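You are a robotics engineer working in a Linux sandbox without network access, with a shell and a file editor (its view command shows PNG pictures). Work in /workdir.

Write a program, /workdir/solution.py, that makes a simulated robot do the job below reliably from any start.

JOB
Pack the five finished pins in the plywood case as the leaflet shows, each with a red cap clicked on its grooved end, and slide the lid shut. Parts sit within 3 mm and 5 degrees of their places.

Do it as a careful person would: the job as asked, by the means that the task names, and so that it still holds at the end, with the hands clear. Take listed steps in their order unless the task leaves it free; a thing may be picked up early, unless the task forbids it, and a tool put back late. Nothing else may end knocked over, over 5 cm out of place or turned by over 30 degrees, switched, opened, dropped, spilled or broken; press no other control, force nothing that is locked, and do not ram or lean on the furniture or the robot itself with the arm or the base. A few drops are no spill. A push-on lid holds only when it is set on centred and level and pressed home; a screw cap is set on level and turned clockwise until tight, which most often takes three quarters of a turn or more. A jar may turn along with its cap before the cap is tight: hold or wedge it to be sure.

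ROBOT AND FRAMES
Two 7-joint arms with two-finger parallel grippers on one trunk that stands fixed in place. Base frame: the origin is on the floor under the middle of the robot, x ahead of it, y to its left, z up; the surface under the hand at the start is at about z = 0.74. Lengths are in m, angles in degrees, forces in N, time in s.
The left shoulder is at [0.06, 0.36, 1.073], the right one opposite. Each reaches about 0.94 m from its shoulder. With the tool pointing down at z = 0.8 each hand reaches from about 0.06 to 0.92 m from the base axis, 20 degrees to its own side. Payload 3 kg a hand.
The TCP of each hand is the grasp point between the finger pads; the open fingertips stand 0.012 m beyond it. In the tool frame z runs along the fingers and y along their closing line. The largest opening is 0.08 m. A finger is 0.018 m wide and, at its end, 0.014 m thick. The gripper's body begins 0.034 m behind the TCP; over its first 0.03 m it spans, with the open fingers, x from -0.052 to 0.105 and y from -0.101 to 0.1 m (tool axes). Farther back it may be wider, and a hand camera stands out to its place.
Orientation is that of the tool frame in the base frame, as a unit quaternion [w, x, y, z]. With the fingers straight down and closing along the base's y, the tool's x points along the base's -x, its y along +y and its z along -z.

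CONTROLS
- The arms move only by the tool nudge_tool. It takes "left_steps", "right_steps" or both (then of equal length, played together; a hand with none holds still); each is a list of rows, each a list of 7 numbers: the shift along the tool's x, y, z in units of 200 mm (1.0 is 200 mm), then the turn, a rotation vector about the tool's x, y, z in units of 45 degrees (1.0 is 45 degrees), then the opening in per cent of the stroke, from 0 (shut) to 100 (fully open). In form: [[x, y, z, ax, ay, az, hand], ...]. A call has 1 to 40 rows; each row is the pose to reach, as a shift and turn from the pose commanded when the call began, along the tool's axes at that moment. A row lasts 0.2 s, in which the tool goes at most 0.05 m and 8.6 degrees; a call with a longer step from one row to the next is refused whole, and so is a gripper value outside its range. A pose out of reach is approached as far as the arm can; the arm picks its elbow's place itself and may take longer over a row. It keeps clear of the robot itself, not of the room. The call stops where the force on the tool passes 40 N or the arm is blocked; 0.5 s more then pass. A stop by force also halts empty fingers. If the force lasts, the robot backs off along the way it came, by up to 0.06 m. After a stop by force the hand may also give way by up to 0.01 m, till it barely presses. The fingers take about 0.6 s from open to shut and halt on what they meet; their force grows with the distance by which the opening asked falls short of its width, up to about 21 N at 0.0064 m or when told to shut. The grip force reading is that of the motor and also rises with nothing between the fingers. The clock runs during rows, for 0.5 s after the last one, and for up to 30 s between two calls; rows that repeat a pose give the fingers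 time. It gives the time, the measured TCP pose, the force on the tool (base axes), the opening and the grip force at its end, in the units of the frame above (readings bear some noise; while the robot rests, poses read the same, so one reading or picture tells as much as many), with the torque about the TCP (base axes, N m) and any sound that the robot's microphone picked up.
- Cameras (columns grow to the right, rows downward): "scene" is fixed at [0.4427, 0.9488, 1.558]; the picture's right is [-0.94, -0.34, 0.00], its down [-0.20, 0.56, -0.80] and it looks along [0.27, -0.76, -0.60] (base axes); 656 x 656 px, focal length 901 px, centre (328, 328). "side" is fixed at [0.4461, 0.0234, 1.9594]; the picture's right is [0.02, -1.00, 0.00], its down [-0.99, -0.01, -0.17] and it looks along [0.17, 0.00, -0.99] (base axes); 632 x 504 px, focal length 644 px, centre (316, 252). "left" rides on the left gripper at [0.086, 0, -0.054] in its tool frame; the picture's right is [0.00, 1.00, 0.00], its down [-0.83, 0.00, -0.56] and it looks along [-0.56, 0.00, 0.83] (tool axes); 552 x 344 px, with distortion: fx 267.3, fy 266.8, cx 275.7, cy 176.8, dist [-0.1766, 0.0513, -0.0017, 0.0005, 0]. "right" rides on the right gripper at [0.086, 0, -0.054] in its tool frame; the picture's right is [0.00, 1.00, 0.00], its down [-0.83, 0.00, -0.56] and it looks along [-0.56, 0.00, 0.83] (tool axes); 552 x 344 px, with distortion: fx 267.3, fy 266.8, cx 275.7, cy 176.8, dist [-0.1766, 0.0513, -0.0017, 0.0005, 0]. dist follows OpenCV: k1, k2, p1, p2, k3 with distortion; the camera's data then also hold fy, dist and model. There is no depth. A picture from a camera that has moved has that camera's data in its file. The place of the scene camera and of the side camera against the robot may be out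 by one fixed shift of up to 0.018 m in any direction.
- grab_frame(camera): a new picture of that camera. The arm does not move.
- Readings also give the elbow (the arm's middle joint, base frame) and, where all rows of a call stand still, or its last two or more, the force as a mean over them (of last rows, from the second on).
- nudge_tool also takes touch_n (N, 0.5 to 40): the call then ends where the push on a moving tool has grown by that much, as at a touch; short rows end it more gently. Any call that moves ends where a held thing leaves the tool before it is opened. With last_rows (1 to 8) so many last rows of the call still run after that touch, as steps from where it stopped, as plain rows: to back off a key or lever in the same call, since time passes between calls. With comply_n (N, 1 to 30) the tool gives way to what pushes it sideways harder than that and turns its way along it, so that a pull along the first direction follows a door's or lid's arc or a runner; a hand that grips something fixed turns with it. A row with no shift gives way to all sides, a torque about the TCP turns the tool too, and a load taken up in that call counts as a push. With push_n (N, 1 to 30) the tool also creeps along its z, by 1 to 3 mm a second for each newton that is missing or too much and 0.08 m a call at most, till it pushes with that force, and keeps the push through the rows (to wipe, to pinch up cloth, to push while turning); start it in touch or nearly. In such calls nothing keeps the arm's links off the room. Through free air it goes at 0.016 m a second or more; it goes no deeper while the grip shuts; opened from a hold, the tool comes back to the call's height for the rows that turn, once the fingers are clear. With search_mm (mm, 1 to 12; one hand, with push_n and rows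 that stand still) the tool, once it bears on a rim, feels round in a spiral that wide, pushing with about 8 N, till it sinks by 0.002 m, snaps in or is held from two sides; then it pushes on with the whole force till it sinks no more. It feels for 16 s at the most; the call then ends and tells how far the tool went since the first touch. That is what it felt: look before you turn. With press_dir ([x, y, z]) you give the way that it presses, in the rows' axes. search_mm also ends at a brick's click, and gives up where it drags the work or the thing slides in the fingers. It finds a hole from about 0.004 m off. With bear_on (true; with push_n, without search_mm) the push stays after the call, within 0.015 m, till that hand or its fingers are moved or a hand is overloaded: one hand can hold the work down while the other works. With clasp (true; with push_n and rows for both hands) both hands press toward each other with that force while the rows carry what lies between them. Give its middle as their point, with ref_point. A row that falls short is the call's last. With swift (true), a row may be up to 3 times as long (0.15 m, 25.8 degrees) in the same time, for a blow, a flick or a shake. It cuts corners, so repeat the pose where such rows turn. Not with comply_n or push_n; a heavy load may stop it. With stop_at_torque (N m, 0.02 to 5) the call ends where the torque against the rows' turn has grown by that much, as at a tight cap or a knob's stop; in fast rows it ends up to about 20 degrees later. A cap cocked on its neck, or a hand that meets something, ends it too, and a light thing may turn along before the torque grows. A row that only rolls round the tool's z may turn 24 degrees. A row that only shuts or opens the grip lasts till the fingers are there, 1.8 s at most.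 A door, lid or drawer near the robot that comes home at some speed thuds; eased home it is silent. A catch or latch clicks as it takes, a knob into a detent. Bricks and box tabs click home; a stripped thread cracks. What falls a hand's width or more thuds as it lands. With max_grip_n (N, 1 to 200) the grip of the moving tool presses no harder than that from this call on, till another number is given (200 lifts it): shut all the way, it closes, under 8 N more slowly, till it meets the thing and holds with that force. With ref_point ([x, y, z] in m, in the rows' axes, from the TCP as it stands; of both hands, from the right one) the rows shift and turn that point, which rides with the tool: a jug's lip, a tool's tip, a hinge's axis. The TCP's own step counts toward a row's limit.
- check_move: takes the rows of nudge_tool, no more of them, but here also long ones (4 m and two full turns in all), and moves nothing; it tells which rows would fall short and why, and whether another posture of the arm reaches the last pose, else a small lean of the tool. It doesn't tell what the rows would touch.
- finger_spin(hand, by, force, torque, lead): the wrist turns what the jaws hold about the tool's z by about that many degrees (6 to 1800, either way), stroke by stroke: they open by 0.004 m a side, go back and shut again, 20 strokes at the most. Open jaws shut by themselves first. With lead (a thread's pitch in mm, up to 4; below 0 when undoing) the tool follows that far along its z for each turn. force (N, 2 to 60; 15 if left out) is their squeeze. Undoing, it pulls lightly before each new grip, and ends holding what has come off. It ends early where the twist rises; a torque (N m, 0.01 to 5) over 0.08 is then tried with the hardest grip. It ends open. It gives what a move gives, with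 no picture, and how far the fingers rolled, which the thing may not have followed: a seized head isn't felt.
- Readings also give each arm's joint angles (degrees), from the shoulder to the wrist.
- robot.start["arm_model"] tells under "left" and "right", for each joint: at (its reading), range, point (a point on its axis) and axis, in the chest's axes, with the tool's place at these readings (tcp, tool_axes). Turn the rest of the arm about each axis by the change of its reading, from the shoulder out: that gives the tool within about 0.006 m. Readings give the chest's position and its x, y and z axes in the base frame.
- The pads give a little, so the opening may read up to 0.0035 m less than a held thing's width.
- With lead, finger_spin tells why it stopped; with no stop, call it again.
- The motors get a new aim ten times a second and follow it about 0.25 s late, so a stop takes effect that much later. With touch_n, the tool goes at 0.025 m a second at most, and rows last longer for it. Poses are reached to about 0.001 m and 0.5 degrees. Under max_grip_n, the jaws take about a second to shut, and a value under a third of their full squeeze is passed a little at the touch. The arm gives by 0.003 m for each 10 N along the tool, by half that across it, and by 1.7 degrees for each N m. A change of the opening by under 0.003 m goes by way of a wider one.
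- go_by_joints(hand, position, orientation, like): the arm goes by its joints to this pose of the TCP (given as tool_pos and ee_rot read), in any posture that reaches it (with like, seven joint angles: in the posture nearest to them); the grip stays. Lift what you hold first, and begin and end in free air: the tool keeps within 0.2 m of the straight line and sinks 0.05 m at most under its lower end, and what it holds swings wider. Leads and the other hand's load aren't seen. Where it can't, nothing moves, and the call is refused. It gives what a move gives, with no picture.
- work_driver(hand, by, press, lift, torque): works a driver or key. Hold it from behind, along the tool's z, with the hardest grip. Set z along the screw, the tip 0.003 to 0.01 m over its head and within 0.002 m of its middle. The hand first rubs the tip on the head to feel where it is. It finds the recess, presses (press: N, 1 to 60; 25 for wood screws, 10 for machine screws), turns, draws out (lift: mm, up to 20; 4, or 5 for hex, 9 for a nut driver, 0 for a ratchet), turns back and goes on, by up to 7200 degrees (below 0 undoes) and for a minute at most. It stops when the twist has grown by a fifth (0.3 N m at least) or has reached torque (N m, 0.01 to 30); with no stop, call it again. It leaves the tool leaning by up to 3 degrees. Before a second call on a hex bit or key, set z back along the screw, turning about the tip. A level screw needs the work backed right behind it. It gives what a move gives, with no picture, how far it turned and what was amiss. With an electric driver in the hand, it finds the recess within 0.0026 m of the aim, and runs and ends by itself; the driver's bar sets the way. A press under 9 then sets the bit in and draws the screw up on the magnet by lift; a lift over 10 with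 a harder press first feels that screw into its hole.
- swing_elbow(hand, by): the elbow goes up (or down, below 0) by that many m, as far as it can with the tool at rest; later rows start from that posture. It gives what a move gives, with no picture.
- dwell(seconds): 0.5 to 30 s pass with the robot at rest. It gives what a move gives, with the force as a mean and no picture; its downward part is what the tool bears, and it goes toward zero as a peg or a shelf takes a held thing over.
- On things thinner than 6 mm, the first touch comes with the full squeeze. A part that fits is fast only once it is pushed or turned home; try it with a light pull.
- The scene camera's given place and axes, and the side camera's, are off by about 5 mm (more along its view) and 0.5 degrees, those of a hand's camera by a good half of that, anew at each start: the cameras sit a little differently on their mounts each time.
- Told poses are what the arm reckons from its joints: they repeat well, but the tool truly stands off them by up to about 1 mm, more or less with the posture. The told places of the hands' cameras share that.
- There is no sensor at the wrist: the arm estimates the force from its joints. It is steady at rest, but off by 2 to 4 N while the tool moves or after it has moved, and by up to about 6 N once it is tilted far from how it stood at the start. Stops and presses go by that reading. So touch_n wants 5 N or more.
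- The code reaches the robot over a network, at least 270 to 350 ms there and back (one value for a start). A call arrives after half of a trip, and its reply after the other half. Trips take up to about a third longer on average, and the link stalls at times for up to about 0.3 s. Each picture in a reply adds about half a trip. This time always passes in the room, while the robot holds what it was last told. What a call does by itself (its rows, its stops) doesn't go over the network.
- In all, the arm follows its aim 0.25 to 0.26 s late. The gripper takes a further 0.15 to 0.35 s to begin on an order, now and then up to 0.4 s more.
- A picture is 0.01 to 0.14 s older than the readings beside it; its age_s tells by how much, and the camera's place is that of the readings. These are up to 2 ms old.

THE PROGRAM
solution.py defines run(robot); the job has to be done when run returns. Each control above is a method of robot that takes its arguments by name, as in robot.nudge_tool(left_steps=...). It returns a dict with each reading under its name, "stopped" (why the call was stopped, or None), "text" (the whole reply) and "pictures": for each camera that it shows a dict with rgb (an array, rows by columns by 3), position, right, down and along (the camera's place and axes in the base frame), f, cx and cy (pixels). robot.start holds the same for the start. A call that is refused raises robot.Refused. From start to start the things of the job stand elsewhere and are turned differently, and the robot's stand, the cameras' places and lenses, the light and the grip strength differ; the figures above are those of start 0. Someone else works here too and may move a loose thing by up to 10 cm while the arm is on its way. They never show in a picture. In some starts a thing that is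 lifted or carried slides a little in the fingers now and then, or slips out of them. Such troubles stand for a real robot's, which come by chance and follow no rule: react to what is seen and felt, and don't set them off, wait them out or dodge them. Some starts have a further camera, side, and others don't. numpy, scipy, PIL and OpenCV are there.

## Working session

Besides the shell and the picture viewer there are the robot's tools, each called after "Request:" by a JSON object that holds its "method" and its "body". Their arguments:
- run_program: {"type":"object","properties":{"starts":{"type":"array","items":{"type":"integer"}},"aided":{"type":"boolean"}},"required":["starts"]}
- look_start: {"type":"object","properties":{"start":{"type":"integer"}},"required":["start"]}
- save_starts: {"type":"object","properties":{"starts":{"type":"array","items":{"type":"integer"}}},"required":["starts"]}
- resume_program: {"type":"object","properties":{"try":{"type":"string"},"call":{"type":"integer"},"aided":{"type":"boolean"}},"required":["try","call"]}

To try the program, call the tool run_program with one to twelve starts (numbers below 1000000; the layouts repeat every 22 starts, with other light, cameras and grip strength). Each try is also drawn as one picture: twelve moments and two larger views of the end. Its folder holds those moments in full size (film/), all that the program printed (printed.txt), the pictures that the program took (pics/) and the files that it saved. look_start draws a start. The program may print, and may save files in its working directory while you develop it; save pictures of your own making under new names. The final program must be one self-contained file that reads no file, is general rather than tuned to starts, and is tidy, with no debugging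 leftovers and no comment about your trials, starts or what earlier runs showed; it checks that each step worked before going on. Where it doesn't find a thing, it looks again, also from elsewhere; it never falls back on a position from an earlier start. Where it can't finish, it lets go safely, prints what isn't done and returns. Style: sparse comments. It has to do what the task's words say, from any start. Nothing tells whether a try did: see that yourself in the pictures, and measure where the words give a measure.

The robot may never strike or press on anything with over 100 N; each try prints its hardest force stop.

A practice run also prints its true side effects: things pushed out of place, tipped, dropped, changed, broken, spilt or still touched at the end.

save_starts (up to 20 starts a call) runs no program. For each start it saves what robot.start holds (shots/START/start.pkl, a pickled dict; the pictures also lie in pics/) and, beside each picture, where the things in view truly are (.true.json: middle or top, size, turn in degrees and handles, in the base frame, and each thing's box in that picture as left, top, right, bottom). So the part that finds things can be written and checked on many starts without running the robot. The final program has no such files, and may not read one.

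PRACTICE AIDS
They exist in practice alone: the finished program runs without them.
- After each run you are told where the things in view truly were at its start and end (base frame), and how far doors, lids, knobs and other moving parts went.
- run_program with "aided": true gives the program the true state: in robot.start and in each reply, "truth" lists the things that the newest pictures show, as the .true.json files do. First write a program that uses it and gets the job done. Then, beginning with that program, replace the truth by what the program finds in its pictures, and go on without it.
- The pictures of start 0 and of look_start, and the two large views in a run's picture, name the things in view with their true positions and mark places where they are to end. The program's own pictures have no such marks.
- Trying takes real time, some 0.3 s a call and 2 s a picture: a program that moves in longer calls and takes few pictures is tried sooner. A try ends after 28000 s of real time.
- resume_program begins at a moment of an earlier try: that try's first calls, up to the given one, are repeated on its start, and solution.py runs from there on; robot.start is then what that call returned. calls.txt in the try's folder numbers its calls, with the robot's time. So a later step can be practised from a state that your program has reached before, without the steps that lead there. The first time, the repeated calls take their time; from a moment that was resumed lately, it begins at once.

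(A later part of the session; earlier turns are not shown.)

```bash
cd /workdir && cat src/h_job.py
```

```text
# ---------------------------------------------------------------- moving about and looking

# Hand poses for looking: x, y toward the arm's own side, height, yaw toward that side.
CASE_VIEWS = [(660, 20, 290, 0), (740, 110, 230, 75), (790, 150, 230, 145)]
TABLE_VIEWS = [(800, 330, 260, 90), (545, 240, 280, 0), (660, 20, 290, 0), (760, 260, 290, 10), (600, 330, 260, 90),
               (700, 400, 300, 50), (700, 200, 260, 150)]
TABLE_PATCHES = [(x, y, TABLE + 30) for y in (100, -100, 300, -300, 480, -480) for x in (620, 840)]
SIDE_POSTURE, LAYING_POSTURE = (-35, 55, 40, 105, 135, 50, -25), (22, 60, 13, 70, -15, 51, -142)
REST_POSTURE, SWING_LEVEL = (0, -10, 0, 135, 0, 55, 0), TABLE + 290


class Scout:
    def __init__(self, robot):
        self.left, self.right, self.bench = Arm(robot, 'left'), Arm(robot, 'right'), Bench()
        self.sides = {self.left: ('block', 'black comb', 'cap', 'capped pin'), self.right: ('case', 'lid', 'beech comb')}
        self.leads = {kind: [] for kind in KIT}

    def other(self, arm):
        return self.left if arm is self.right else self.right

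    def arm_for(self, kind):
        return self.left if kind in self.sides[self.left] else self.right

    def park(self, arm):
        if apart(arm.tool, arm.rest) > 10 and not arm.wound_up():
            arm.travel(arm.rest, TABLE + 280)
        if arm.wound_up():
            arm.rise(SWING_LEVEL)
            arm.swing(arm.rest, REST_POSTURE, 1 + (apart(arm.tool, arm.rest) > 50))

    def upright(self, arm):
        if arm.tool[2, 2] > -0.5:
            arm.rise(SWING_LEVEL)
            arm.swing(at((690, 100, SWING_LEVEL), pitched(0, 0)), LAYING_POSTURE)

    def go(self, arm, goal, level=None):
        self.park(self.other(arm))
        if arm.wound_up():
            self.park(arm)
        arm.travel(goal, level or self.bench.level(arm.tool, goal))

    def look_from(self, arm, tool, level=None):
        if not arm.load:
            arm.jaws = 80.0
        self.go(arm, tool, level)
        return arm.look()

    def view(self, arm, x, y, height, yaw):
        return self.look_from(arm, on_table(x, arm.sign * y, -arm.sign * yaw) @ shift(z=height) @ DOWN, TABLE + 225)

    def calibrate(self, arm):
        shots = [self.view(arm, *view) for view in CASE_VIEWS]
        for shot in shots:
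            for seen in find(shot, arm.table, 'case', (760, 0), 300)[:1]:
                mount, case, scatter = calibrate(shots, seen.pose)
                if case.score > 0.65 and scatter < 0.6:
                    arm.mount = mount
                    self.bench.loose = [thing for thing in self.bench.loose if thing.kind != 'case'] + [case]
                    return
        raise Setback('the case is not plain to see')

    def survey(self, arm, kinds):
        shots = []
        for view in TABLE_VIEWS:
            if any(map(self.bench.missing, kinds)):
                shots.append(self.view(arm, *view))
                self.bench.collect(shots[-1], arm.table, kinds)
        return shots

    def doubt(self, thing):
        """Note that a part has to be looked for anew; the case and the block are looked for at once."""
        bench, kind = self.bench, thing.kind
        thing = thing if kind in STRAYS else bench.one(kind)
        bench.loose = [other for other in bench.loose if other is not thing]
        if kind in STRAYS:
            self.leads[kind] = [(*thing.middle()[:2, 3], TABLE + 30)] + self.leads[kind][:1]
            return
        try:
            self.survey(self.arm_for(kind), [kind])
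            self.survey(self.other(self.arm_for(kind)), [kind])
        finally:
            bench.loose += [thing] * bench.missing(kind)

    def review(self, shots, parts=()):
        """Whether those packed parts, and the packed pins in plain view, sit in their places."""
        bench, before = self.bench, len(self.bench.packed)
        for part in list(bench.packed):
            there = Thing(part.kind, bench.one('case').pose @ part.pose)
            axis = apply(there.pose, [(6, 0, z) for z in range(5, 150, 10)])
            plain = part.kind == 'capped pin' and any(shot.sees(axis, bench.around(part)).mean() > 0.7 for shot in shots)
            if (plain or part in parts) and not bench.sits(shots, part):
                bench.packed.remove(part)
                self.doubt(there)
        return len(bench.packed) == before

    def look_round(self, place, height):
        """Three pictures of a place from different sides, from no lower than the height."""
        arm, shots = self.left if place[1] > -30 else self.right, []
        for yaw in (0, 75, 150):
            tools = [on_table(min(place[0], 850), place[1], -arm.sign * yaw) @ shift(-0.22 * h, 0, h) @ DOWN
                     for h in range(height, 331, 15)]
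            tool = next(tool for tool in map(arm.within_reach, tools) if clearance(tool, 80, self.bench.cloud()) > 40)
            shots.append(self.look_from(arm, tool, max(tool[2, 3], self.bench.level(arm.tool, tool))))
        for thing in self.bench.loose:
            if np.hypot(*thing.pose[:2, 3] - place[:2]) < 250:
                with suppress(Setback):
                    self.bench.confirm(arm, thing, 6, max(shots, key=lambda shot: shot.sees(thing.cloud()).mean()))
        return shots, arm.table

    def hunt(self, kind):
        """Look for a missing part where it was last, then all over the table: from afar first, then closely."""
        bench = self.bench
        for place in self.leads[kind] + TABLE_PATCHES:
            seen = find_stray(*self.look_round(place, 260), kind, place, bench.around())
            if seen or place in self.leads[kind]:
                place = (*seen.middle()[:2, 3], place[2]) if seen else place
                shots, table = self.look_round(place, 135)
                if not bench.claim(shots, kind):
                    seen = find_stray(shots, table, kind, place, bench.around())
                    if not seen:
                        continue
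                    bench.loose.append(seen)
                return self.review(shots)
        raise Impasse(f'a {kind} is nowhere to be seen')

    def account(self):
        """Find whatever is not accounted for."""
        for arm, kinds in self.sides.items():
            if arm.mount is ORIGIN:
                self.calibrate(arm)
                for shot in self.survey(arm, kinds)[:1]:
                    self.bench.leaflet = np.r_[self.bench.leaflet, leaflet_front(shot, arm.table, self.bench.around())]
        if self.bench.missing('block'):
            self.survey(self.right, ['block'])
            self.survey(self.left, ['block'])
        if self.bench.missing('block'):
            raise Impasse('the block with the pins is nowhere to be seen')
        for kind in STRAYS:
            while self.bench.missing(kind) > 0:
                self.hunt(kind)


# ---------------------------------------------------------------- taking and putting down

class Handler(Scout):
    def __init__(self, robot):
        super().__init__(robot)
        self.tools, self.home, self.shunned = work_tools(self.left, self.right), None, []

    def choose_grasp(self, things):
        arm = self.arm_for(things[0].kind)
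        grasps = [best_grasp(hand, thing, self.bench.cloud(thing), self.shunned)
                  for thing in things for hand in ([arm] if thing.stands() and thing.pose[1, 3] * arm.sign > 0 else self.sides)]
        return max(filter(None, grasps), key=lambda grasp: grasp.merit + 12 * (grasp.arm is arm), default=None)

    def grasp(self, arm, thing):
        """Look at a thing from just above it and close the fingers on it."""
        for _ in range(4):
            grasp = best_grasp(arm, thing, self.bench.cloud(thing), self.shunned)
            if not grasp:
                raise Setback(f'the {thing.kind} cannot be grasped where it is')
            before, arm.jaws = thing.pose, grasp.hold.opening
            self.go(arm, thing.pose @ grasp.hold.tool @ shift(z=-50))
            self.bench.confirm(arm, thing, 6)
            if apart(before, thing.pose) < 4:
                break
        else:
            raise Setback(f'the {thing.kind} does not stay where it is', thing)
        tool = thing.pose @ grasp.hold.tool
        try:
            arm.move(tool @ shift(z=-28))
            if not arm.move(tool, step=5, touch=10):
                raise Setback(f'the fingers met something by the {thing.kind}')
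            arm.close_on(copy(grasp.hold.load))
        except Setback as setback:
            self.shunned.append(tool)
            raise Setback(str(setback), thing) from None
        if not arm.load.handy:
            self.shunned.append(tool)

    def take(self, arm, thing):
        self.grasp(arm, thing)
        self.bench.loose.remove(thing)
        self.lift(arm)

    def lift(self, arm):
        if arm.load.kind == 'lid':
            case = self.bench.one('case').pose
            x, y, z = (inv(case) @ arm.held().pose)[:3, 3]
            if -163 < x < 15 and abs(y) < 8 and abs(z - LEDGE) < 4:
                arm.move(case @ shift(x=-166 - x) @ inv(case) @ arm.tool, step=5, touch=20)
        arm.move(arm.within_reach(raised(arm.tool, 40)), step=20)

    def check_load(self, arm, shot):
        """Measure how the load sits between the fingers."""
        seen, slips = fit_held(shot, arm.load.kind, arm.load.grip)
        if seen.score < SLIPS[seen.kind].least:
            raise Setback(f'the {seen.kind} is not plain to see in the fingers')
        arm.load.grip = inv(arm.tool) @ seen.pose
        if np.any(slips > (13, 4.5, 8)):
            raise Setback(f'the {seen.kind} has shifted in the fingers')

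    def put_down(self, arm, case_goal=None):
        tool = free_spot(self.bench, arm, self.bench.one('case').pose if case_goal is None else case_goal)
        self.go(arm, raised(tool, 20))
        arm.move(raised(tool, -0.5), step=4, touch=8)
        part = Thing(arm.load.kind, squared(arm.load.kind, tool @ arm.load.grip, 12))
        arm.let_go(10)
        self.bench.loose.append(part)
        if part.kind == 'cap' and not part.stands():
            self.doubt(part)

    def hand_over(self, giver):
        """Pass a comb that is held from its side or from below to the other hand."""
        taker, kind = self.other(giver), giver.load.kind
        giving, taking, load = meeting(giver, taker)
        self.go(giver, giving, giving[2, 3] + 40)
        taker.jaws = load.width + 24
        taker.travel(taking @ shift(z=-55), TABLE + 280)
        seen = fit([taker.look()], kind, giver.held().pose, (2, 4, 2, 3, 1, 3), (3, 8, 3, 0, 0, 0), SHAPES[kind].middle)
        if seen.score > SEARCHES[kind].least:
            taking = seen.pose @ inv(giver.held().pose) @ taking
        taker.move(taking @ shift(z=-28))
        if not taker.move(taking, step=5, touch=10):
            raise Setback(f'the fingers met something by the {kind}')
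        taker.close_on(load)
        giver.let_go(24, 60)
        self.park(giver)
        return taker

    def rake(self, bar):
        """Draw a bar that is out of reach nearer with the tips of the open fingers. False if there is no way."""
        arm, bench = self.left if bar.middle()[1, 3] > 0 else self.right, self.bench
        plan = rake_plan(arm, bar, bench)
        if plan:
            self.look_from(arm, shift(-45, 0, 65) @ hook(bar, *plan[:3]))
            bench.confirm(arm, bar, 6)
            plan = rake_plan(arm, bar, bench)
        if not plan:
            return False
        along, skew, pitch, move = plan
        start = hook(bar, along, skew, pitch, HOOK_GAP)
        arm.move(shift(-20, 0, 50) @ start, raised(start, 22))
        if not arm.move(start, step=5, touch=8):
            raise Setback(f'the fingers met something behind the {bar.kind}', bar)
        if skew:
            arm.move(hook(bar, along, skew, pitch, -SKEW_PULL), step=4, touch=20)
        else:
            way = [hook(dragged(bar, slid(ORIGIN, move, t)), along, 0, pitch + t * (30 - pitch)) for t in (0, 0.3, 0.6, 1)]
            arm.move(*way, step=5, touch=20)
        bar.pose = dragged(bar, move).pose
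        arm.move(shift(2, 0, 3) @ arm.tool, raised(arm.tool, 50), shift(-45, 0, 70) @ arm.tool, step=20)
        bench.confirm(arm, bar, 8)
        return True

    def drag(self, thing):
        """Slide a thing out into the open with the shut fingers bearing on it. False if there is no way."""
        plan = drag_plan(self.sides, thing, self.bench)
        if not plan:
            return False
        arm, start, slide = plan
        arm.jaws = 0.0
        self.go(arm, raised(start, 25))
        self.doubt(thing)
        if not arm.move(raised(start, -6), step=3, touch=6):
            arm.move(shift(*slide) @ arm.tool, step=6, push_n=8, press_dir=(-arm.tool[2, :3]).tolist())
            self.doubt(Thing(thing.kind, shift(*slide) @ thing.pose))
        arm.move(arm.within_reach(raised(arm.tool, 40)), step=20)
        return True

    def make_room(self, thing):
        """Slide the case away from a thing that it hems in. False if there is no way."""
        goal = place_apart(self.right, thing, self.bench)
        if goal is None:
            return False
        self.slide_case(goal)
        self.doubt(thing)
        return True

    def tackle(self, things):
        """Take one of the things, or get nearer to that. False if there is no way."""
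        grasp, nearest = self.choose_grasp(things), min(things, key=lambda thing: thing.middle()[0, 3])
        if (not grasp or grasp.hold.cost > AWKWARD) and self.rake(nearest):
            return True
        if not grasp:
            return self.make_room(nearest) or self.drag(nearest)
        self.take(grasp.arm, grasp.thing)
        return True

    def fetch(self, kind):
        """Get a part into a hand as it has to be held for packing; returns that arm. What has fallen comes first."""
        for _ in range(10):
            self.account()
            things = self.bench.all(kind)
            groups = [[thing for thing in things if thing.stands() == stands] for stands in (False, True)]
            if not any(map(self.tackle, filter(None, groups))):
                raise Setback(f'no {kind} can be grasped where it is', *things[:1])
            for arm in [arm for arm in self.sides if arm.load]:
                while arm.load.pass_on:
                    arm = self.hand_over(arm)
                if arm.load.handy:
                    return arm
                self.put_down(arm)
        raise Setback(f'no {kind} can be grasped as it has to be')

    def slide_case(self, goal):
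        arm, case = self.right, self.bench.one('case')
        before = case.pose
        self.grasp(arm, case)
        if apart(before, case.pose) < 10 or not in_the_way([t for t in self.bench.loose if t is not case], case.pose, goal):
            self.home = case.pose if self.home is None else self.home
            arm.move(raised(arm.holding(goal), 0.5), step=12)
            case.pose = goal
        arm.let_go(20)
        arm.move(case.pose @ across(arm, -30, 0, 130))
        self.bench.confirm(arm, case, 12)

    def bring_case(self):
        """Get the case to where both arms reach all of it."""
        case = self.bench.one('case')
        for _ in range(10):
            if workable(self.bench, self.tools, case.pose, 8):
                return case
            goal, blockers = work_place(self.bench, self.tools)
            if not blockers:
                self.slide_case(goal)
            elif any(self.tackle([thing]) for thing in blockers):
                self.empty_hands(goal)
                self.account()
            else:
                raise Setback(f"the {blockers[0].kind} cannot be taken out of the case's way", blockers[0])
        raise Setback('the case does not stay within reach')

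    def hover(self, arm, thing, over):
        """Hold the load over a thing and measure both; over() gives the tool's pose."""
        for _ in range(3):
            before = thing.pose
            if thing.kind == 'case' and not workable(self.bench, self.tools, before, 10):
                raise Setback('the case is out of reach')
            self.go(arm, over())
            shot = arm.look()
            self.check_load(arm, shot)
            self.bench.confirm(arm, thing, 4, shot)
            if apart(before, thing.pose) < 6:
                return shot
        raise Setback(f'the {thing.kind} does not stay where it is', thing)

    def draw_back(self):
        """Bring the hands clear. They keep a part that they hold."""
        for arm in sorted(self.sides, key=lambda arm: bool(arm.load)):
            if arm.tool[2, 3] < TABLE + 220:
                if arm.load and arm.load.kind != 'case':
                    self.lift(arm)
                else:
                    arm.let_go(10 if arm.jaws == 0 else 0, 30)
                arm.rise(TABLE + 225)
            self.upright(arm)
            if arm.at_a_limit():
                arm.swing(arm.rest, REST_POSTURE, 1)

    def empty_hands(self, case_goal=None):
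        for arm in self.sides:
            if arm.load:
                self.put_down(arm, case_goal)
```

```bash
cd /workdir && cat src/g_plans.py src/f_bench.py
```

```text
# ---------------------------------------------------------------- plans

Hold = namedtuple('Hold', 'cost tool opening load')
Grasp = namedtuple('Grasp', 'merit arm thing hold')
HOOK_DEPTH, HOOK_GAP, SKEW_PULL = 6.5, 2.5, 32.0
PIN_GRIP = shift(z=7) @ turn(y=90) @ shift(z=-82)
BY_END, AWKWARD = 1.5 * PITCH, 40.0


def across(arm, x, y, z):
    """The tool pointing down, closing along x, with its camera on the arm's own side."""
    return shift(x, y, z) @ turn(z=-90 * arm.sign) @ DOWN


def comb_load(arm, kind, offset=PITCH / 2, side=0):
    shape = SHAPES[kind]
    width, height = shape.size[[2, 0] if side % 180 else [0, 2]]
    grip = inv(shape.middle @ turn(y=side) @ across(arm, 0, offset * arm.sign, height / 2 + 2))
    return Load(kind, grip, width, not side and offset != BY_END, bool(side) and offset == BY_END)


def leaned(load, lean):
    """The load with the hand leaning along it, about the lower edge of the fingertips."""
    edge, slight = shift(9.5 * np.sign(lean), 0, 12), abs(lean) < 15
    return Load(load.kind, edge @ turn(y=lean) @ inv(edge) @ load.grip, load.width, load.handy and slight, load.pass_on and slight)


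def holds(arm, kind):
    """Ways to hold a thing, with the open tool's pose in its frame."""
    if kind == 'cap':
        for yaw, side, opening in product((*range(-180, 180, 15), -172, -8, 8, 172), (0, 12, -12, *range(30, 331, 15)), (38, 27)):
            tool = shift(z=9) @ turn(z=yaw) @ turn(y=side) @ DOWN @ shift(z=-8)
            cost = abs(yaw + 15) / 60 + abs(side) / 3 if side < 15 else 15 + side / 5
            yield Hold(cost + 2 * (opening < 30), tool, opening, Load(kind, inv(tool), 17.0, side < 15 and arm.sign > 0))
        for lean, way, slide in product(range(-30, 31, 15), (90, -90), (0, 4, -4)):
            by_ends = shift(z=9) @ turn(z=lean) @ turn(y=90) @ DOWN @ turn(z=way) @ shift(slide, 0, -8)
            yield Hold(60 + abs(lean) / 5 + abs(slide), by_ends, 28, Load(kind, inv(by_ends), 18.0, False))
    elif kind == 'capped pin':
        for flip, slide, lean in product((0, 180), (0, 7, 14, -14, 28, -28, 42), (0, 12, -12, -30, -42)):
            load = leaned(Load(kind, turn(z=flip) @ shift(x=slide) @ PIN_GRIP, 12.0, not flip and 0 <= slide <= 14), lean)
            for roll, opening in product((0, 9, -9, 18, -18, 30, -30), (34, 24, 19)):
                cost = 10 * (not load.handy) + abs(slide - 5) / 5 + abs(lean) / 5 + abs(roll) / 6 + (34 - opening) / 5
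                yield Hold(cost, turn(z=roll) @ inv(load.grip), opening, load)
    elif kind in SEATS:
        for side, offset, lean in product((0, 90, -90, 180), (PITCH / 2, BY_END, -PITCH / 2), (0, -30, -42)):
            load = leaned(comb_load(arm, kind, offset, side), lean)
            cost = AWKWARD - lean / 5 if lean else 15 + 15 * (offset != BY_END) if side else 5 * (offset < 0) + 16 * (offset == BY_END)
            for flip, roll, wider in product((0, 180), (0, 4, -4, 8, -8), (20, 9)):
                tool = turn(z=flip) @ inv(load.grip) @ moved(ORIGIN, (0, 0, 0, roll, 0, 0), shift(z=8))
                yield Hold(cost + abs(roll) / 3 + 2 * (wider < 10), tool, load.width + wider, load)
    else:
        x, z, opening, width = {'case': (-83.6, 48, 32, 8.75), 'lid': (HANDLE_X, 20, 40, 16.0)}[kind]
        yield Hold(0, across(arm, x, 0, z), opening, Load(kind, inv(across(arm, x, 0, z)), width))


@lru_cache(None)
def ranked_holds(arm, kind):
    return sorted(holds(arm, kind), key=lambda hold: hold.cost)


def best_grasp(arm, thing, obstacles, shunned=()):
    """The roomiest grasp in reach, or None. Tool poses that have failed are shunned."""
    best = None
    for hold in ranked_holds(arm, thing.kind):
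        if best and 10 - hold.cost <= best.merit:
            break
        tool = thing.pose @ hold.tool
        if abs(tool[2, 1]) > 0.5 or not arm.reaches(tool) or over_table(tool, hold.opening) < 0.5:
            continue
        room = min(clearance(tool @ shift(z=-back), hold.opening, obstacles) for back in (0, 20))
        merit = min(room, 10) - hold.cost - 6 * sum(np.all(gaps(tool, pose) < 8) for pose in shunned)
        if room > 1 and (not best or merit > best.merit):
            best = Grasp(merit, arm, thing, hold)
    return best


def pin_release(y):
    """Where a pin is let go. By the walls the hand leans inward, and the pin rolls down the notch."""
    outer = np.sign(y) * (abs(y) > 1.5 * PITCH)
    return shift(0, -3.5 * outer, 2 + 2 * abs(outer)) @ pin_seat(y) @ turn(z=18 * outer)


def work_tools(left, right):
    """The poses, in the case's frame, that ask most of each arm."""
    return ([(left, pin_release(y) @ inv(PIN_GRIP)) for y in NOTCHES[:4]]
            + [(arm, shift(SLOT_X, 0, SEATS[kind]) @ inv(comb_load(arm, kind).grip))
               for arm, kind in ((left, 'black comb'), (right, 'beech comb'))])


def workable(bench, tools, pose, slack=0.0):
    if abs(heading(pose)) > 25 + slack or any(arm.stretch(pose @ tool) > EASY_STRETCH - 4 + slack for arm, tool in tools):
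        return False
    pins = np.concatenate([np.zeros((0, 3))] + [pin.cloud() for pin in bench.pins()])
    return all(clearance(pose @ tool, 16, pins) >= 14 - slack for _, tool in tools)


def in_the_way(things, start, end, margin=6):
    """The things that hinder the case's slide or would be boxed in by it."""
    size, way = SHAPES['case'].size, [slid(start, end, part) for part in (0.2, 0.4, 0.6, 0.8)]
    return [thing for thing in things if any(covers(pose, size, thing.cloud(), margin) for pose in way)
            or covers(end, size, thing.cloud(), 42 if thing.kind == 'cap' else margin + 4)]


def work_place(bench, tools):
    """Where both arms reach all of the case, and the things that have to make way."""
    case, best = bench.one('case'), (1e4, None, None)
    others = [thing for thing in bench.loose if thing is not case]
    places = [on_table(*place) for place in product(range(630, 731, 10), range(-120, 61, 10), range(-24, 25, 6))]
    efforts = [np.abs(untwist(inv(pose) @ case.pose)) @ [0.25, 0.5, 0, 0, 0, 1.5] for pose in places]
    for effort, pose in sorted(zip(efforts, places), key=lambda pair: pair[0]):
        if effort < best[0] and workable(bench, tools, pose):
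            blockers = in_the_way(others, case.pose, pose)
            cost = effort + sum({'block': 1e4, 'lid': 200}.get(thing.kind, 60) for thing in blockers)
            best = min(best, (cost, pose, blockers), key=lambda plan: plan[0])
    if best[1] is None:
        raise Setback('there is no room for the case within reach')
    return best[1:]


def place_apart(arm, thing, bench):
    """A place for the case that leaves more room round a thing beside it; or None."""
    case, hold = bench.one('case'), next(holds(arm, 'case'))
    others = [other for other in bench.loose if other not in (case, thing)]

    def room(pose):
        return min(135.0, (np.abs(apply(inv(pose), thing.cloud())) - case.shape.size / 2)[:, :2].max(1).min())

    def serves(pose):
        return (room(pose) > room(case.pose) + 25 and room(slid(case.pose, pose, 0.2)) > room(case.pose)
                and 625 < pose[0, 3] < 800 and arm.reaches(pose @ hold.tool) and not in_the_way(others, case.pose, pose))

    if covers(case.pose, case.shape.size, thing.middle()[:3, 3], 0):
        return None
    places = [shift(x, y) @ case.pose for x, y in product(range(-100, 101, 10), repeat=2)]
    return max(filter(serves, places), key=lambda pose: room(pose) - apart(pose, case.pose) / 4, default=None)


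def attitudes(load):
    """Orientations of the tool for putting a load down, with their costs: level, and right side up if it can."""
    for azimuth, pitch in product(range(-180, 180, 15), (0, 12, -12, 30, 42, 54)):
        tool = pitched(azimuth, pitch)
        pose = tool @ load.grip
        if load.kind == 'cap':
            cost = 20 * np.degrees(np.arccos(pose[2, 2].clip(-1, 1))) + (0 if pitch < 15 else abs(azimuth - 30))
        elif load.kind == 'capped pin':
            cost = 900 * abs(pose[2, 2]) + 90 * abs(pose[1, 2])
        else:
            cost = 900 * abs(pose[2, 1]) + (abs(heading(pose)) if load.kind == 'lid' else 60 * abs(pose[0, 1]))
        yield cost + abs(pitch), tool


def free_spot(bench, arm, case_goal):
    """The tool's pose that leaves its load out of the case's way, if possible where it can be taken in a better hold."""
    load, obstacles = arm.load, np.r_[bench.cloud(), Thing('case', case_goal).cloud()]
    taken, tall = cKDTree(obstacles[:, :2]), cKDTree(obstacles[obstacles[:, 2] > TABLE + 45, :2])

    def promising(part):
        if part.kind == 'cap':
            return load.handy or tall.query(part.middle()[:2, 3])[0] > 115
        grasp = best_grasp(arm, Thing(part.kind, squared(part.kind, part.pose, 12)), obstacles)
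        return grasp and (grasp.hold.load.handy or grasp.hold.load.pass_on)

    spots = grid(range(560, 831, 15), range(-60 if load.kind == 'cap' else -480, 481, 15)).reshape(-1, 2)
    plans = [(cost + np.linalg.norm(spot - arm.tool[:2, 3]) + 12 * max(0.0, 45 - room), spot, tool)
             for cost, tool in sorted(attitudes(load), key=lambda pair: pair[0])[:24]
             for spot, room in zip(spots, taken.query(spots)[0]) if room > 22]
    for (margin, choosy), (_, spot, tool) in product(((30, True), (15, True), (15, False)), sorted(plans, key=lambda plan: plan[0])):
        part = Thing(load.kind, tool @ load.grip)
        tool = shift(*spot - part.middle()[:2, 3], TABLE - part.lowest()) @ tool
        tool = raised(tool, max(0.0, 1 - over_table(tool, load.width + 10)))
        part.pose = tool @ load.grip
        if (part.cloud()[:, 0].min() > 545 and taken.query(part.cloud()[:, :2])[0].min() > margin
                and (tool[2, 2] < -0.7 or spot[0] < 610) and arm.reaches(tool, EASY_STRETCH)
                and not in_the_way([part], bench.one('case').pose, case_goal) and clearance(tool, 38, obstacles) > 5
                and (not choosy or promising(part))):
            return tool
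    raise Setback(f'there is no room for the {load.kind}')


def meeting(giver, taker):
    """The two tools' poses and the taker's load for passing a comb on, a quarter turn nearer to a hold from the top."""
    kind, plans = giver.load.kind, []
    for yaw, side, flip in product((0, 180), (0, 90, -90), (0, 180)):
        giving = turn(x=-45 * giver.sign) @ turn(z=yaw) @ DOWN
        giving = shift(*np.array([580, 0, TABLE + 190]) - (giving @ giver.load.grip)[:3, 3]) @ giving
        load = comb_load(taker, kind, BY_END, side)
        taking = giving @ giver.load.grip @ turn(z=flip) @ inv(load.grip)
        if taking[2, 2] < -0.5 and taking[1, 2] * giver.sign > 0.5 and apart(giving, taking) > BY_END:
            plans.append((abs(side), giving, taking, load))
    return min(plans, key=lambda plan: plan[0])[1:]


def footing(bar):
    """The frame on the table under a comb or a lying pin, with y along it."""
    along = bar.pose[:, 2 if bar.kind == 'capped pin' else 1]
    return on_table(*bar.middle()[:2, 3], bearing(along) % 180 - 90)


def hook(bar, along, skew, pitch, gap=0.0):
    """Open fingers swung forward, their tips behind a bar's top edge; with a skew, only the farther one."""
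    back, _, top = apply(inv(footing(bar)), bar.cloud()).max(0) if bar.kind in SEATS else (5, 0, 11)
    edge = footing(bar) @ shift(back + gap, along, top)
    return edge @ pitched(skew, pitch) @ shift(9, -40 * np.sign(skew), HOOK_DEPTH / np.cos(np.radians(pitch)) - 12)


def best_hook(arm, bar, obstacles):
    """The easiest hook, or None. At a pitch over 42 degrees the wrist would come down on things."""
    spots = (-12, 12, -48, 48) if bar.kind == 'beech comb' else (0, -12, 12, -28, 28, -48, 48)
    ways = [*product((0, -16, 16, -28, 28), [0], (30, 36, 42)), *product(spots, (-20, 20, -28, 28, -36, 36), (36, 42))]
    plans = []
    for along, skew, pitch in ways:
        tool = hook(bar, along, skew, pitch, HOOK_GAP)
        if arm.stretch(tool) <= FULL_STRETCH and arm.inward(tool) < 27 and clearance(tool, 80, obstacles) > 0.5:
            strain = max(0.0, arm.stretch(tool) - EASY_STRETCH) ** 2 / 8 + max(0.0, arm.inward(tool) - 10)
            plans.append((strain + abs(along) * (0.7 if skew else 0.15) + abs(skew) / 3 + pitch / 10, along, skew, pitch))
    return min(plans)[1:] if plans else None


def dragged(bar, move):
    """A bar after a move that is given in its footing."""
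    return Thing(bar.kind, footing(bar) @ move @ inv(footing(bar)) @ bar.pose)


def rake_goal(arm, bar, along, obstacles):
    """The move that brings a bar to a near place on the robot's side where it can be grasped; or None."""
    foot, best = footing(bar), (-np.inf, None)
    for x, y, yaw in product(range(10, 161, 5), (0, -20, 20), (0, -8, 8, -16, 16)):
        cost = x / 15 + abs(y) / 20 + abs(yaw) / 10
        if max(abs(y), abs(yaw)) > x / 3 or 10 - cost < best[0]:
            continue
        move = inv(foot) @ shift(-x, y) @ foot @ turn(z=yaw)
        there = dragged(bar, move)
        if covers(foot @ move, (12, 169), obstacles, 4) or clearance(hook(there, along, 0, 30), 80, obstacles) <= 3:
            continue
        grasp = best_grasp(arm, Thing(bar.kind, shift(x=4) @ there.pose), obstacles)
        if grasp and grasp.merit - cost > best[0] and best_grasp(arm, there, obstacles):
            best = (grasp.merit - cost, move)
    return best[1]


def rake_plan(arm, bar, bench):
    """The hook for a bar on the table and the move that the bar will make; or None."""
    hooked = bar.kind not in ('cap', 'lid') and bar.lowest() < TABLE + 3 and best_hook(arm, bar, bench.cloud())
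    if not hooked:
        return None
    along, skew, _ = hooked
    share = SKEW_PULL / (1 + (along / 45) ** 2)
    move = shift(x=-share) @ turn(z=np.degrees(share * along / 45 ** 2)) if skew else rake_goal(arm, bar, along, bench.cloud(bar))
    return None if move is None else (*hooked, move)


def presses(thing):
    """Poses of the shut fingers that bear on top of a thing, the most upright first."""
    along, cloud = thing.pose[:3, 2 if thing.kind == 'capped pin' else 1], thing.cloud()
    for pitch, offset in product((0, 15, 30, 42), [0] if thing.kind == 'cap' else (16, -16, 48, -48)):
        point = thing.middle()[:3, 3] + offset * along
        distances = np.linalg.norm(cloud[:, :2] - point[:2], axis=1)
        point[2] = cloud[distances < distances.min() + 6, 2].max()
        for azimuth in range(0, 360, 15):
            yield at(point, pitched(azimuth, pitch)) @ shift(x=9 * (pitch > 0), z=-12)


def free_run(thing, way, others):
    """How far a thing can slide that way before it meets another or nears the table's edge."""
    steps, sky = np.arange(0, 241, 5), np.array([0, 0, 1e5])
    points = thing.cloud() + [0, 0, 3] + steps[:, None, None] * way
    points = points.reshape(-1, 3)
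    under = np.any([other.shape.hides(apply(inv(other.pose), points), sky @ other.pose[:3, :3]) for other in others], axis=0)
    hindered = (under | ~over_the_table(points, -30)).reshape(len(steps), -1).sum(1)
    return steps[np.argmax(np.r_[hindered[1:] > np.minimum.accumulate(hindered)[:-1], True])]


def drag_plan(arms, thing, bench):
    """The arm, its pose on the thing and the shortest slide after which the thing can be grasped; or None."""
    obstacles, others, slides = bench.cloud(thing), bench.around(thing), []
    starts = [(arm, tool) for tool in presses(thing) for arm in arms
              if arm.reaches(tool, FULL_STRETCH - 4) and clearance(tool, 0, obstacles) > 1.5]
    rolls = thing.shape.turned and abs(thing.pose[2, 2]) < 0.9
    for angle in bearing(thing.pose[:, 2]) + np.array([0, 180, 15, -15, 165, 195]) if rolls else range(0, 360, 15):
        way = turn(z=angle)[:3, 0]
        slides += [(length, way) for length in range(15, free_run(thing, way, others) - 4, 15)]
    for length, way in sorted(slides, key=lambda slide: slide[0]) if starts else ():
        places = [Thing(thing.kind, shift(*(length - back) * way) @ thing.pose) for back in (0, 8)]
        if any(all(best_grasp(arm, place, obstacles) for place in places) for arm in arms):
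            for arm, tool in starts:
                stations = [shift(*part * length * way) @ tool for part in np.linspace(1, 0, length // 15, endpoint=False)]
                if all(arm.reaches(pose, FULL_STRETCH - 4) and clearance(pose, 0, obstacles) > 1.5 for pose in stations):
                    return arm, tool, length * way
    return None


# ---------------------------------------------------------------- what is where

def pin_seat(y):
    return shift(-75.5, y, PIN_LEVEL) @ turn(y=90) @ turn(z=180)


KIT = {'case': 1, 'block': 1, 'lid': 1, 'beech comb': 2, 'black comb': 2, 'cap': 5, 'capped pin': 5}
HOLES, NOTCHES = HOLE_PITCH * np.arange(2, -3, -1), PITCH * np.array([2, -2, 1, -1, 0])
SEATS = {'beech comb': FLOOR, 'black comb': 27.0}
# The parts in the leaflet's order, with their poses in the case's frame.
LID = Thing('lid', shift(INNER_X - 83.5, 0, LEDGE))
SEATING = [*[Thing('beech comb', shift(x, 0, SEATS['beech comb'])) for x in (SLOT_X, -SLOT_X)],
           *[Thing('capped pin', pin_seat(y)) for y in NOTCHES],
           *[Thing('black comb', shift(x, 0, SEATS['black comb'])) for x in (SLOT_X, -SLOT_X)], LID]
# How a packed part is fitted, and how far it may seem off its seat: along and about its own axes.
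Check = namedtuple('Check', 'give spans limits least')
COMB_CHECK = Check((0.3, 0.7, 6, 4, 0.5, 0.2), (0, 0, 8, 6, 0, 0), (3, 3, 2.2, 2.2, 5, 5), 0.55)
CHECKS = {'beech comb': COMB_CHECK, 'black comb': COMB_CHECK,
          'capped pin': Check((1, 2, 4, 1, 1, 0), (0, 0, 5, 0, 0, 0), (2.5, 4.5, 4.5, 3, 3, 9), 0.55),
          'lid': Check((6, 1, 1, 0.5, 0.5, 0.5), (8, 0, 0, 0, 0, 0), (2.5, 3, 3, 3, 3, 3), 0.65)}


class Bench:
    """The loose things, the pins left in the block and the parts packed in the case."""

    def __init__(self):
        self.loose, self.packed, self.drawn, self.capped = [], [], 0, False
        self.leaflet = np.zeros((0, 3))

    def all(self, kind):
        return [thing for thing in self.loose if thing.kind == kind]

    def one(self, kind):
        return self.all(kind)[0]

    def todo(self):
        return [part for part in SEATING if part not in self.packed]

    def hole(self, number):
        return self.one('block').pose @ shift(0, HOLES[number], PIN_FOOT)

    def pins(self):
        return [Thing('capped pin' if self.capped and k == self.drawn else 'pin', self.hole(k))
                for k in range(self.drawn, len(HOLES)) if self.all('block')]

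    def around(self, thing=None):
        contents = [Thing(part.kind, case.pose @ part.pose) for case in self.all('case') for part in self.packed if part is not thing]
        return [other for other in self.loose if other is not thing] + self.pins() + contents

    def cloud(self, thing=None):
        return np.concatenate([self.leaflet] + [other.cloud() for other in self.around(thing)])

    def level(self, start, end):
        """A height at which a hand clears everything between two poses."""
        points = self.cloud()
        way = np.linspace(start[:2, 3], end[:2, 3], 12)
        near = np.linalg.norm(points[:, None, :2] - way, axis=2).min(1) < 150
        return points[near, 2].max(initial=TABLE) + 60

    def missing(self, kind):
        """How many of a kind are not accounted for, with both hands empty."""
        in_use = {'cap': self.drawn + self.capped, 'capped pin': len(HOLES) - self.drawn}.get(kind, 0)
        return KIT[kind] - in_use - sum(thing.kind == kind for thing in self.loose + self.packed)

    def collect(self, shot, table, kinds):
        for kind in filter(self.missing, kinds):
            self.loose += find(shot, table, kind, (740, shot.pose[1, 3] / 2), 380, self.around())[:self.missing(kind)]

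    def confirm(self, arm, thing, slack=4.0, shot=None):
        """Correct a thing's place by a picture; a Setback if it is not there or thereabouts."""
        shot, least = shot or arm.look(), SEARCHES[thing.kind].least
        held = [arm.held()] if arm.load else []
        seen = [refit(shot, thing, slack, self.around(thing) + held)]
        if seen[0].score < least + 0.2 and thing.stands():
            seen += find(shot, arm.table, thing.kind, thing.pose[:2, 3], 120, [t for t in self.loose if t is not thing])[:1]
        best = max(seen, key=lambda found: found.score)
        if best.score < least:
            raise Setback(f'the {thing.kind} is not where it was', thing)
        fallen_cap = thing.kind == 'cap' and not thing.stands()
        thing.pose = right_way_round([shot], best.pose, self.around(thing)) if fallen_cap else best.pose

    def offset(self, shots, part):
        """How far a part is seen off its seat in the case; far off if it is not seen there."""
        check, seat, middle = CHECKS[part.kind], self.one('case').pose @ part.pose, part.shape.middle
        seen = fit(shots, part.kind, seat, check.give, check.spans, middle, self.around(part))
        return untwist(inv(seat @ middle) @ seen.pose @ middle) if seen.score > check.least else np.full(6, np.inf)

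    def sits(self, shots, part):
        if part.kind == 'lid':
            # Under the lid only its rim tells where the case is.
            case = self.one('case')
            rim = refit(shots[0], Thing('rim', case.pose), 6, [])
            if rim.score < 0.85:
                return False
            case.pose = rim.pose
        return bool(np.all(np.abs(self.offset(shots, part)) < CHECKS[part.kind].limits))

    def claim(self, shots, kind):
        """Enter a missing part that is seen in its seat, back in its hole or on its pin. False if there is none."""
        for part in self.todo()[:1]:
            if part.kind == kind and self.sits(shots, part):
                self.packed.append(part)
                return True
        if kind == 'capped pin' and not self.capped:
            pin = fit(shots, kind, self.hole(self.drawn - 1), (1, 1, 1, 1.5, 1.5, 0), (0, 0, 0, 2, 2, 0), others=self.around())
            if pin.score > 0.7:
                self.drawn, self.capped = self.drawn - 1, True
                return True
        if kind == 'cap' and self.pins() and not self.capped:
            home = self.hole(self.drawn) @ shift(z=CAPPED_LENGTH - 18)
            cap = fit(shots, kind, home @ shift(z=7), (2, 2, 6, 3, 3, 0), (2, 2, 8, 0, 0, 0), others=self.loose)
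            if cap.score > SEARCHES[kind].least:
                self.capped = bool(cap.pose[2, 3] < home[2, 3] + 1.5)
                self.loose += [] if self.capped else [Thing(kind, squared(kind, cap.pose))]
                return True
        return False
```

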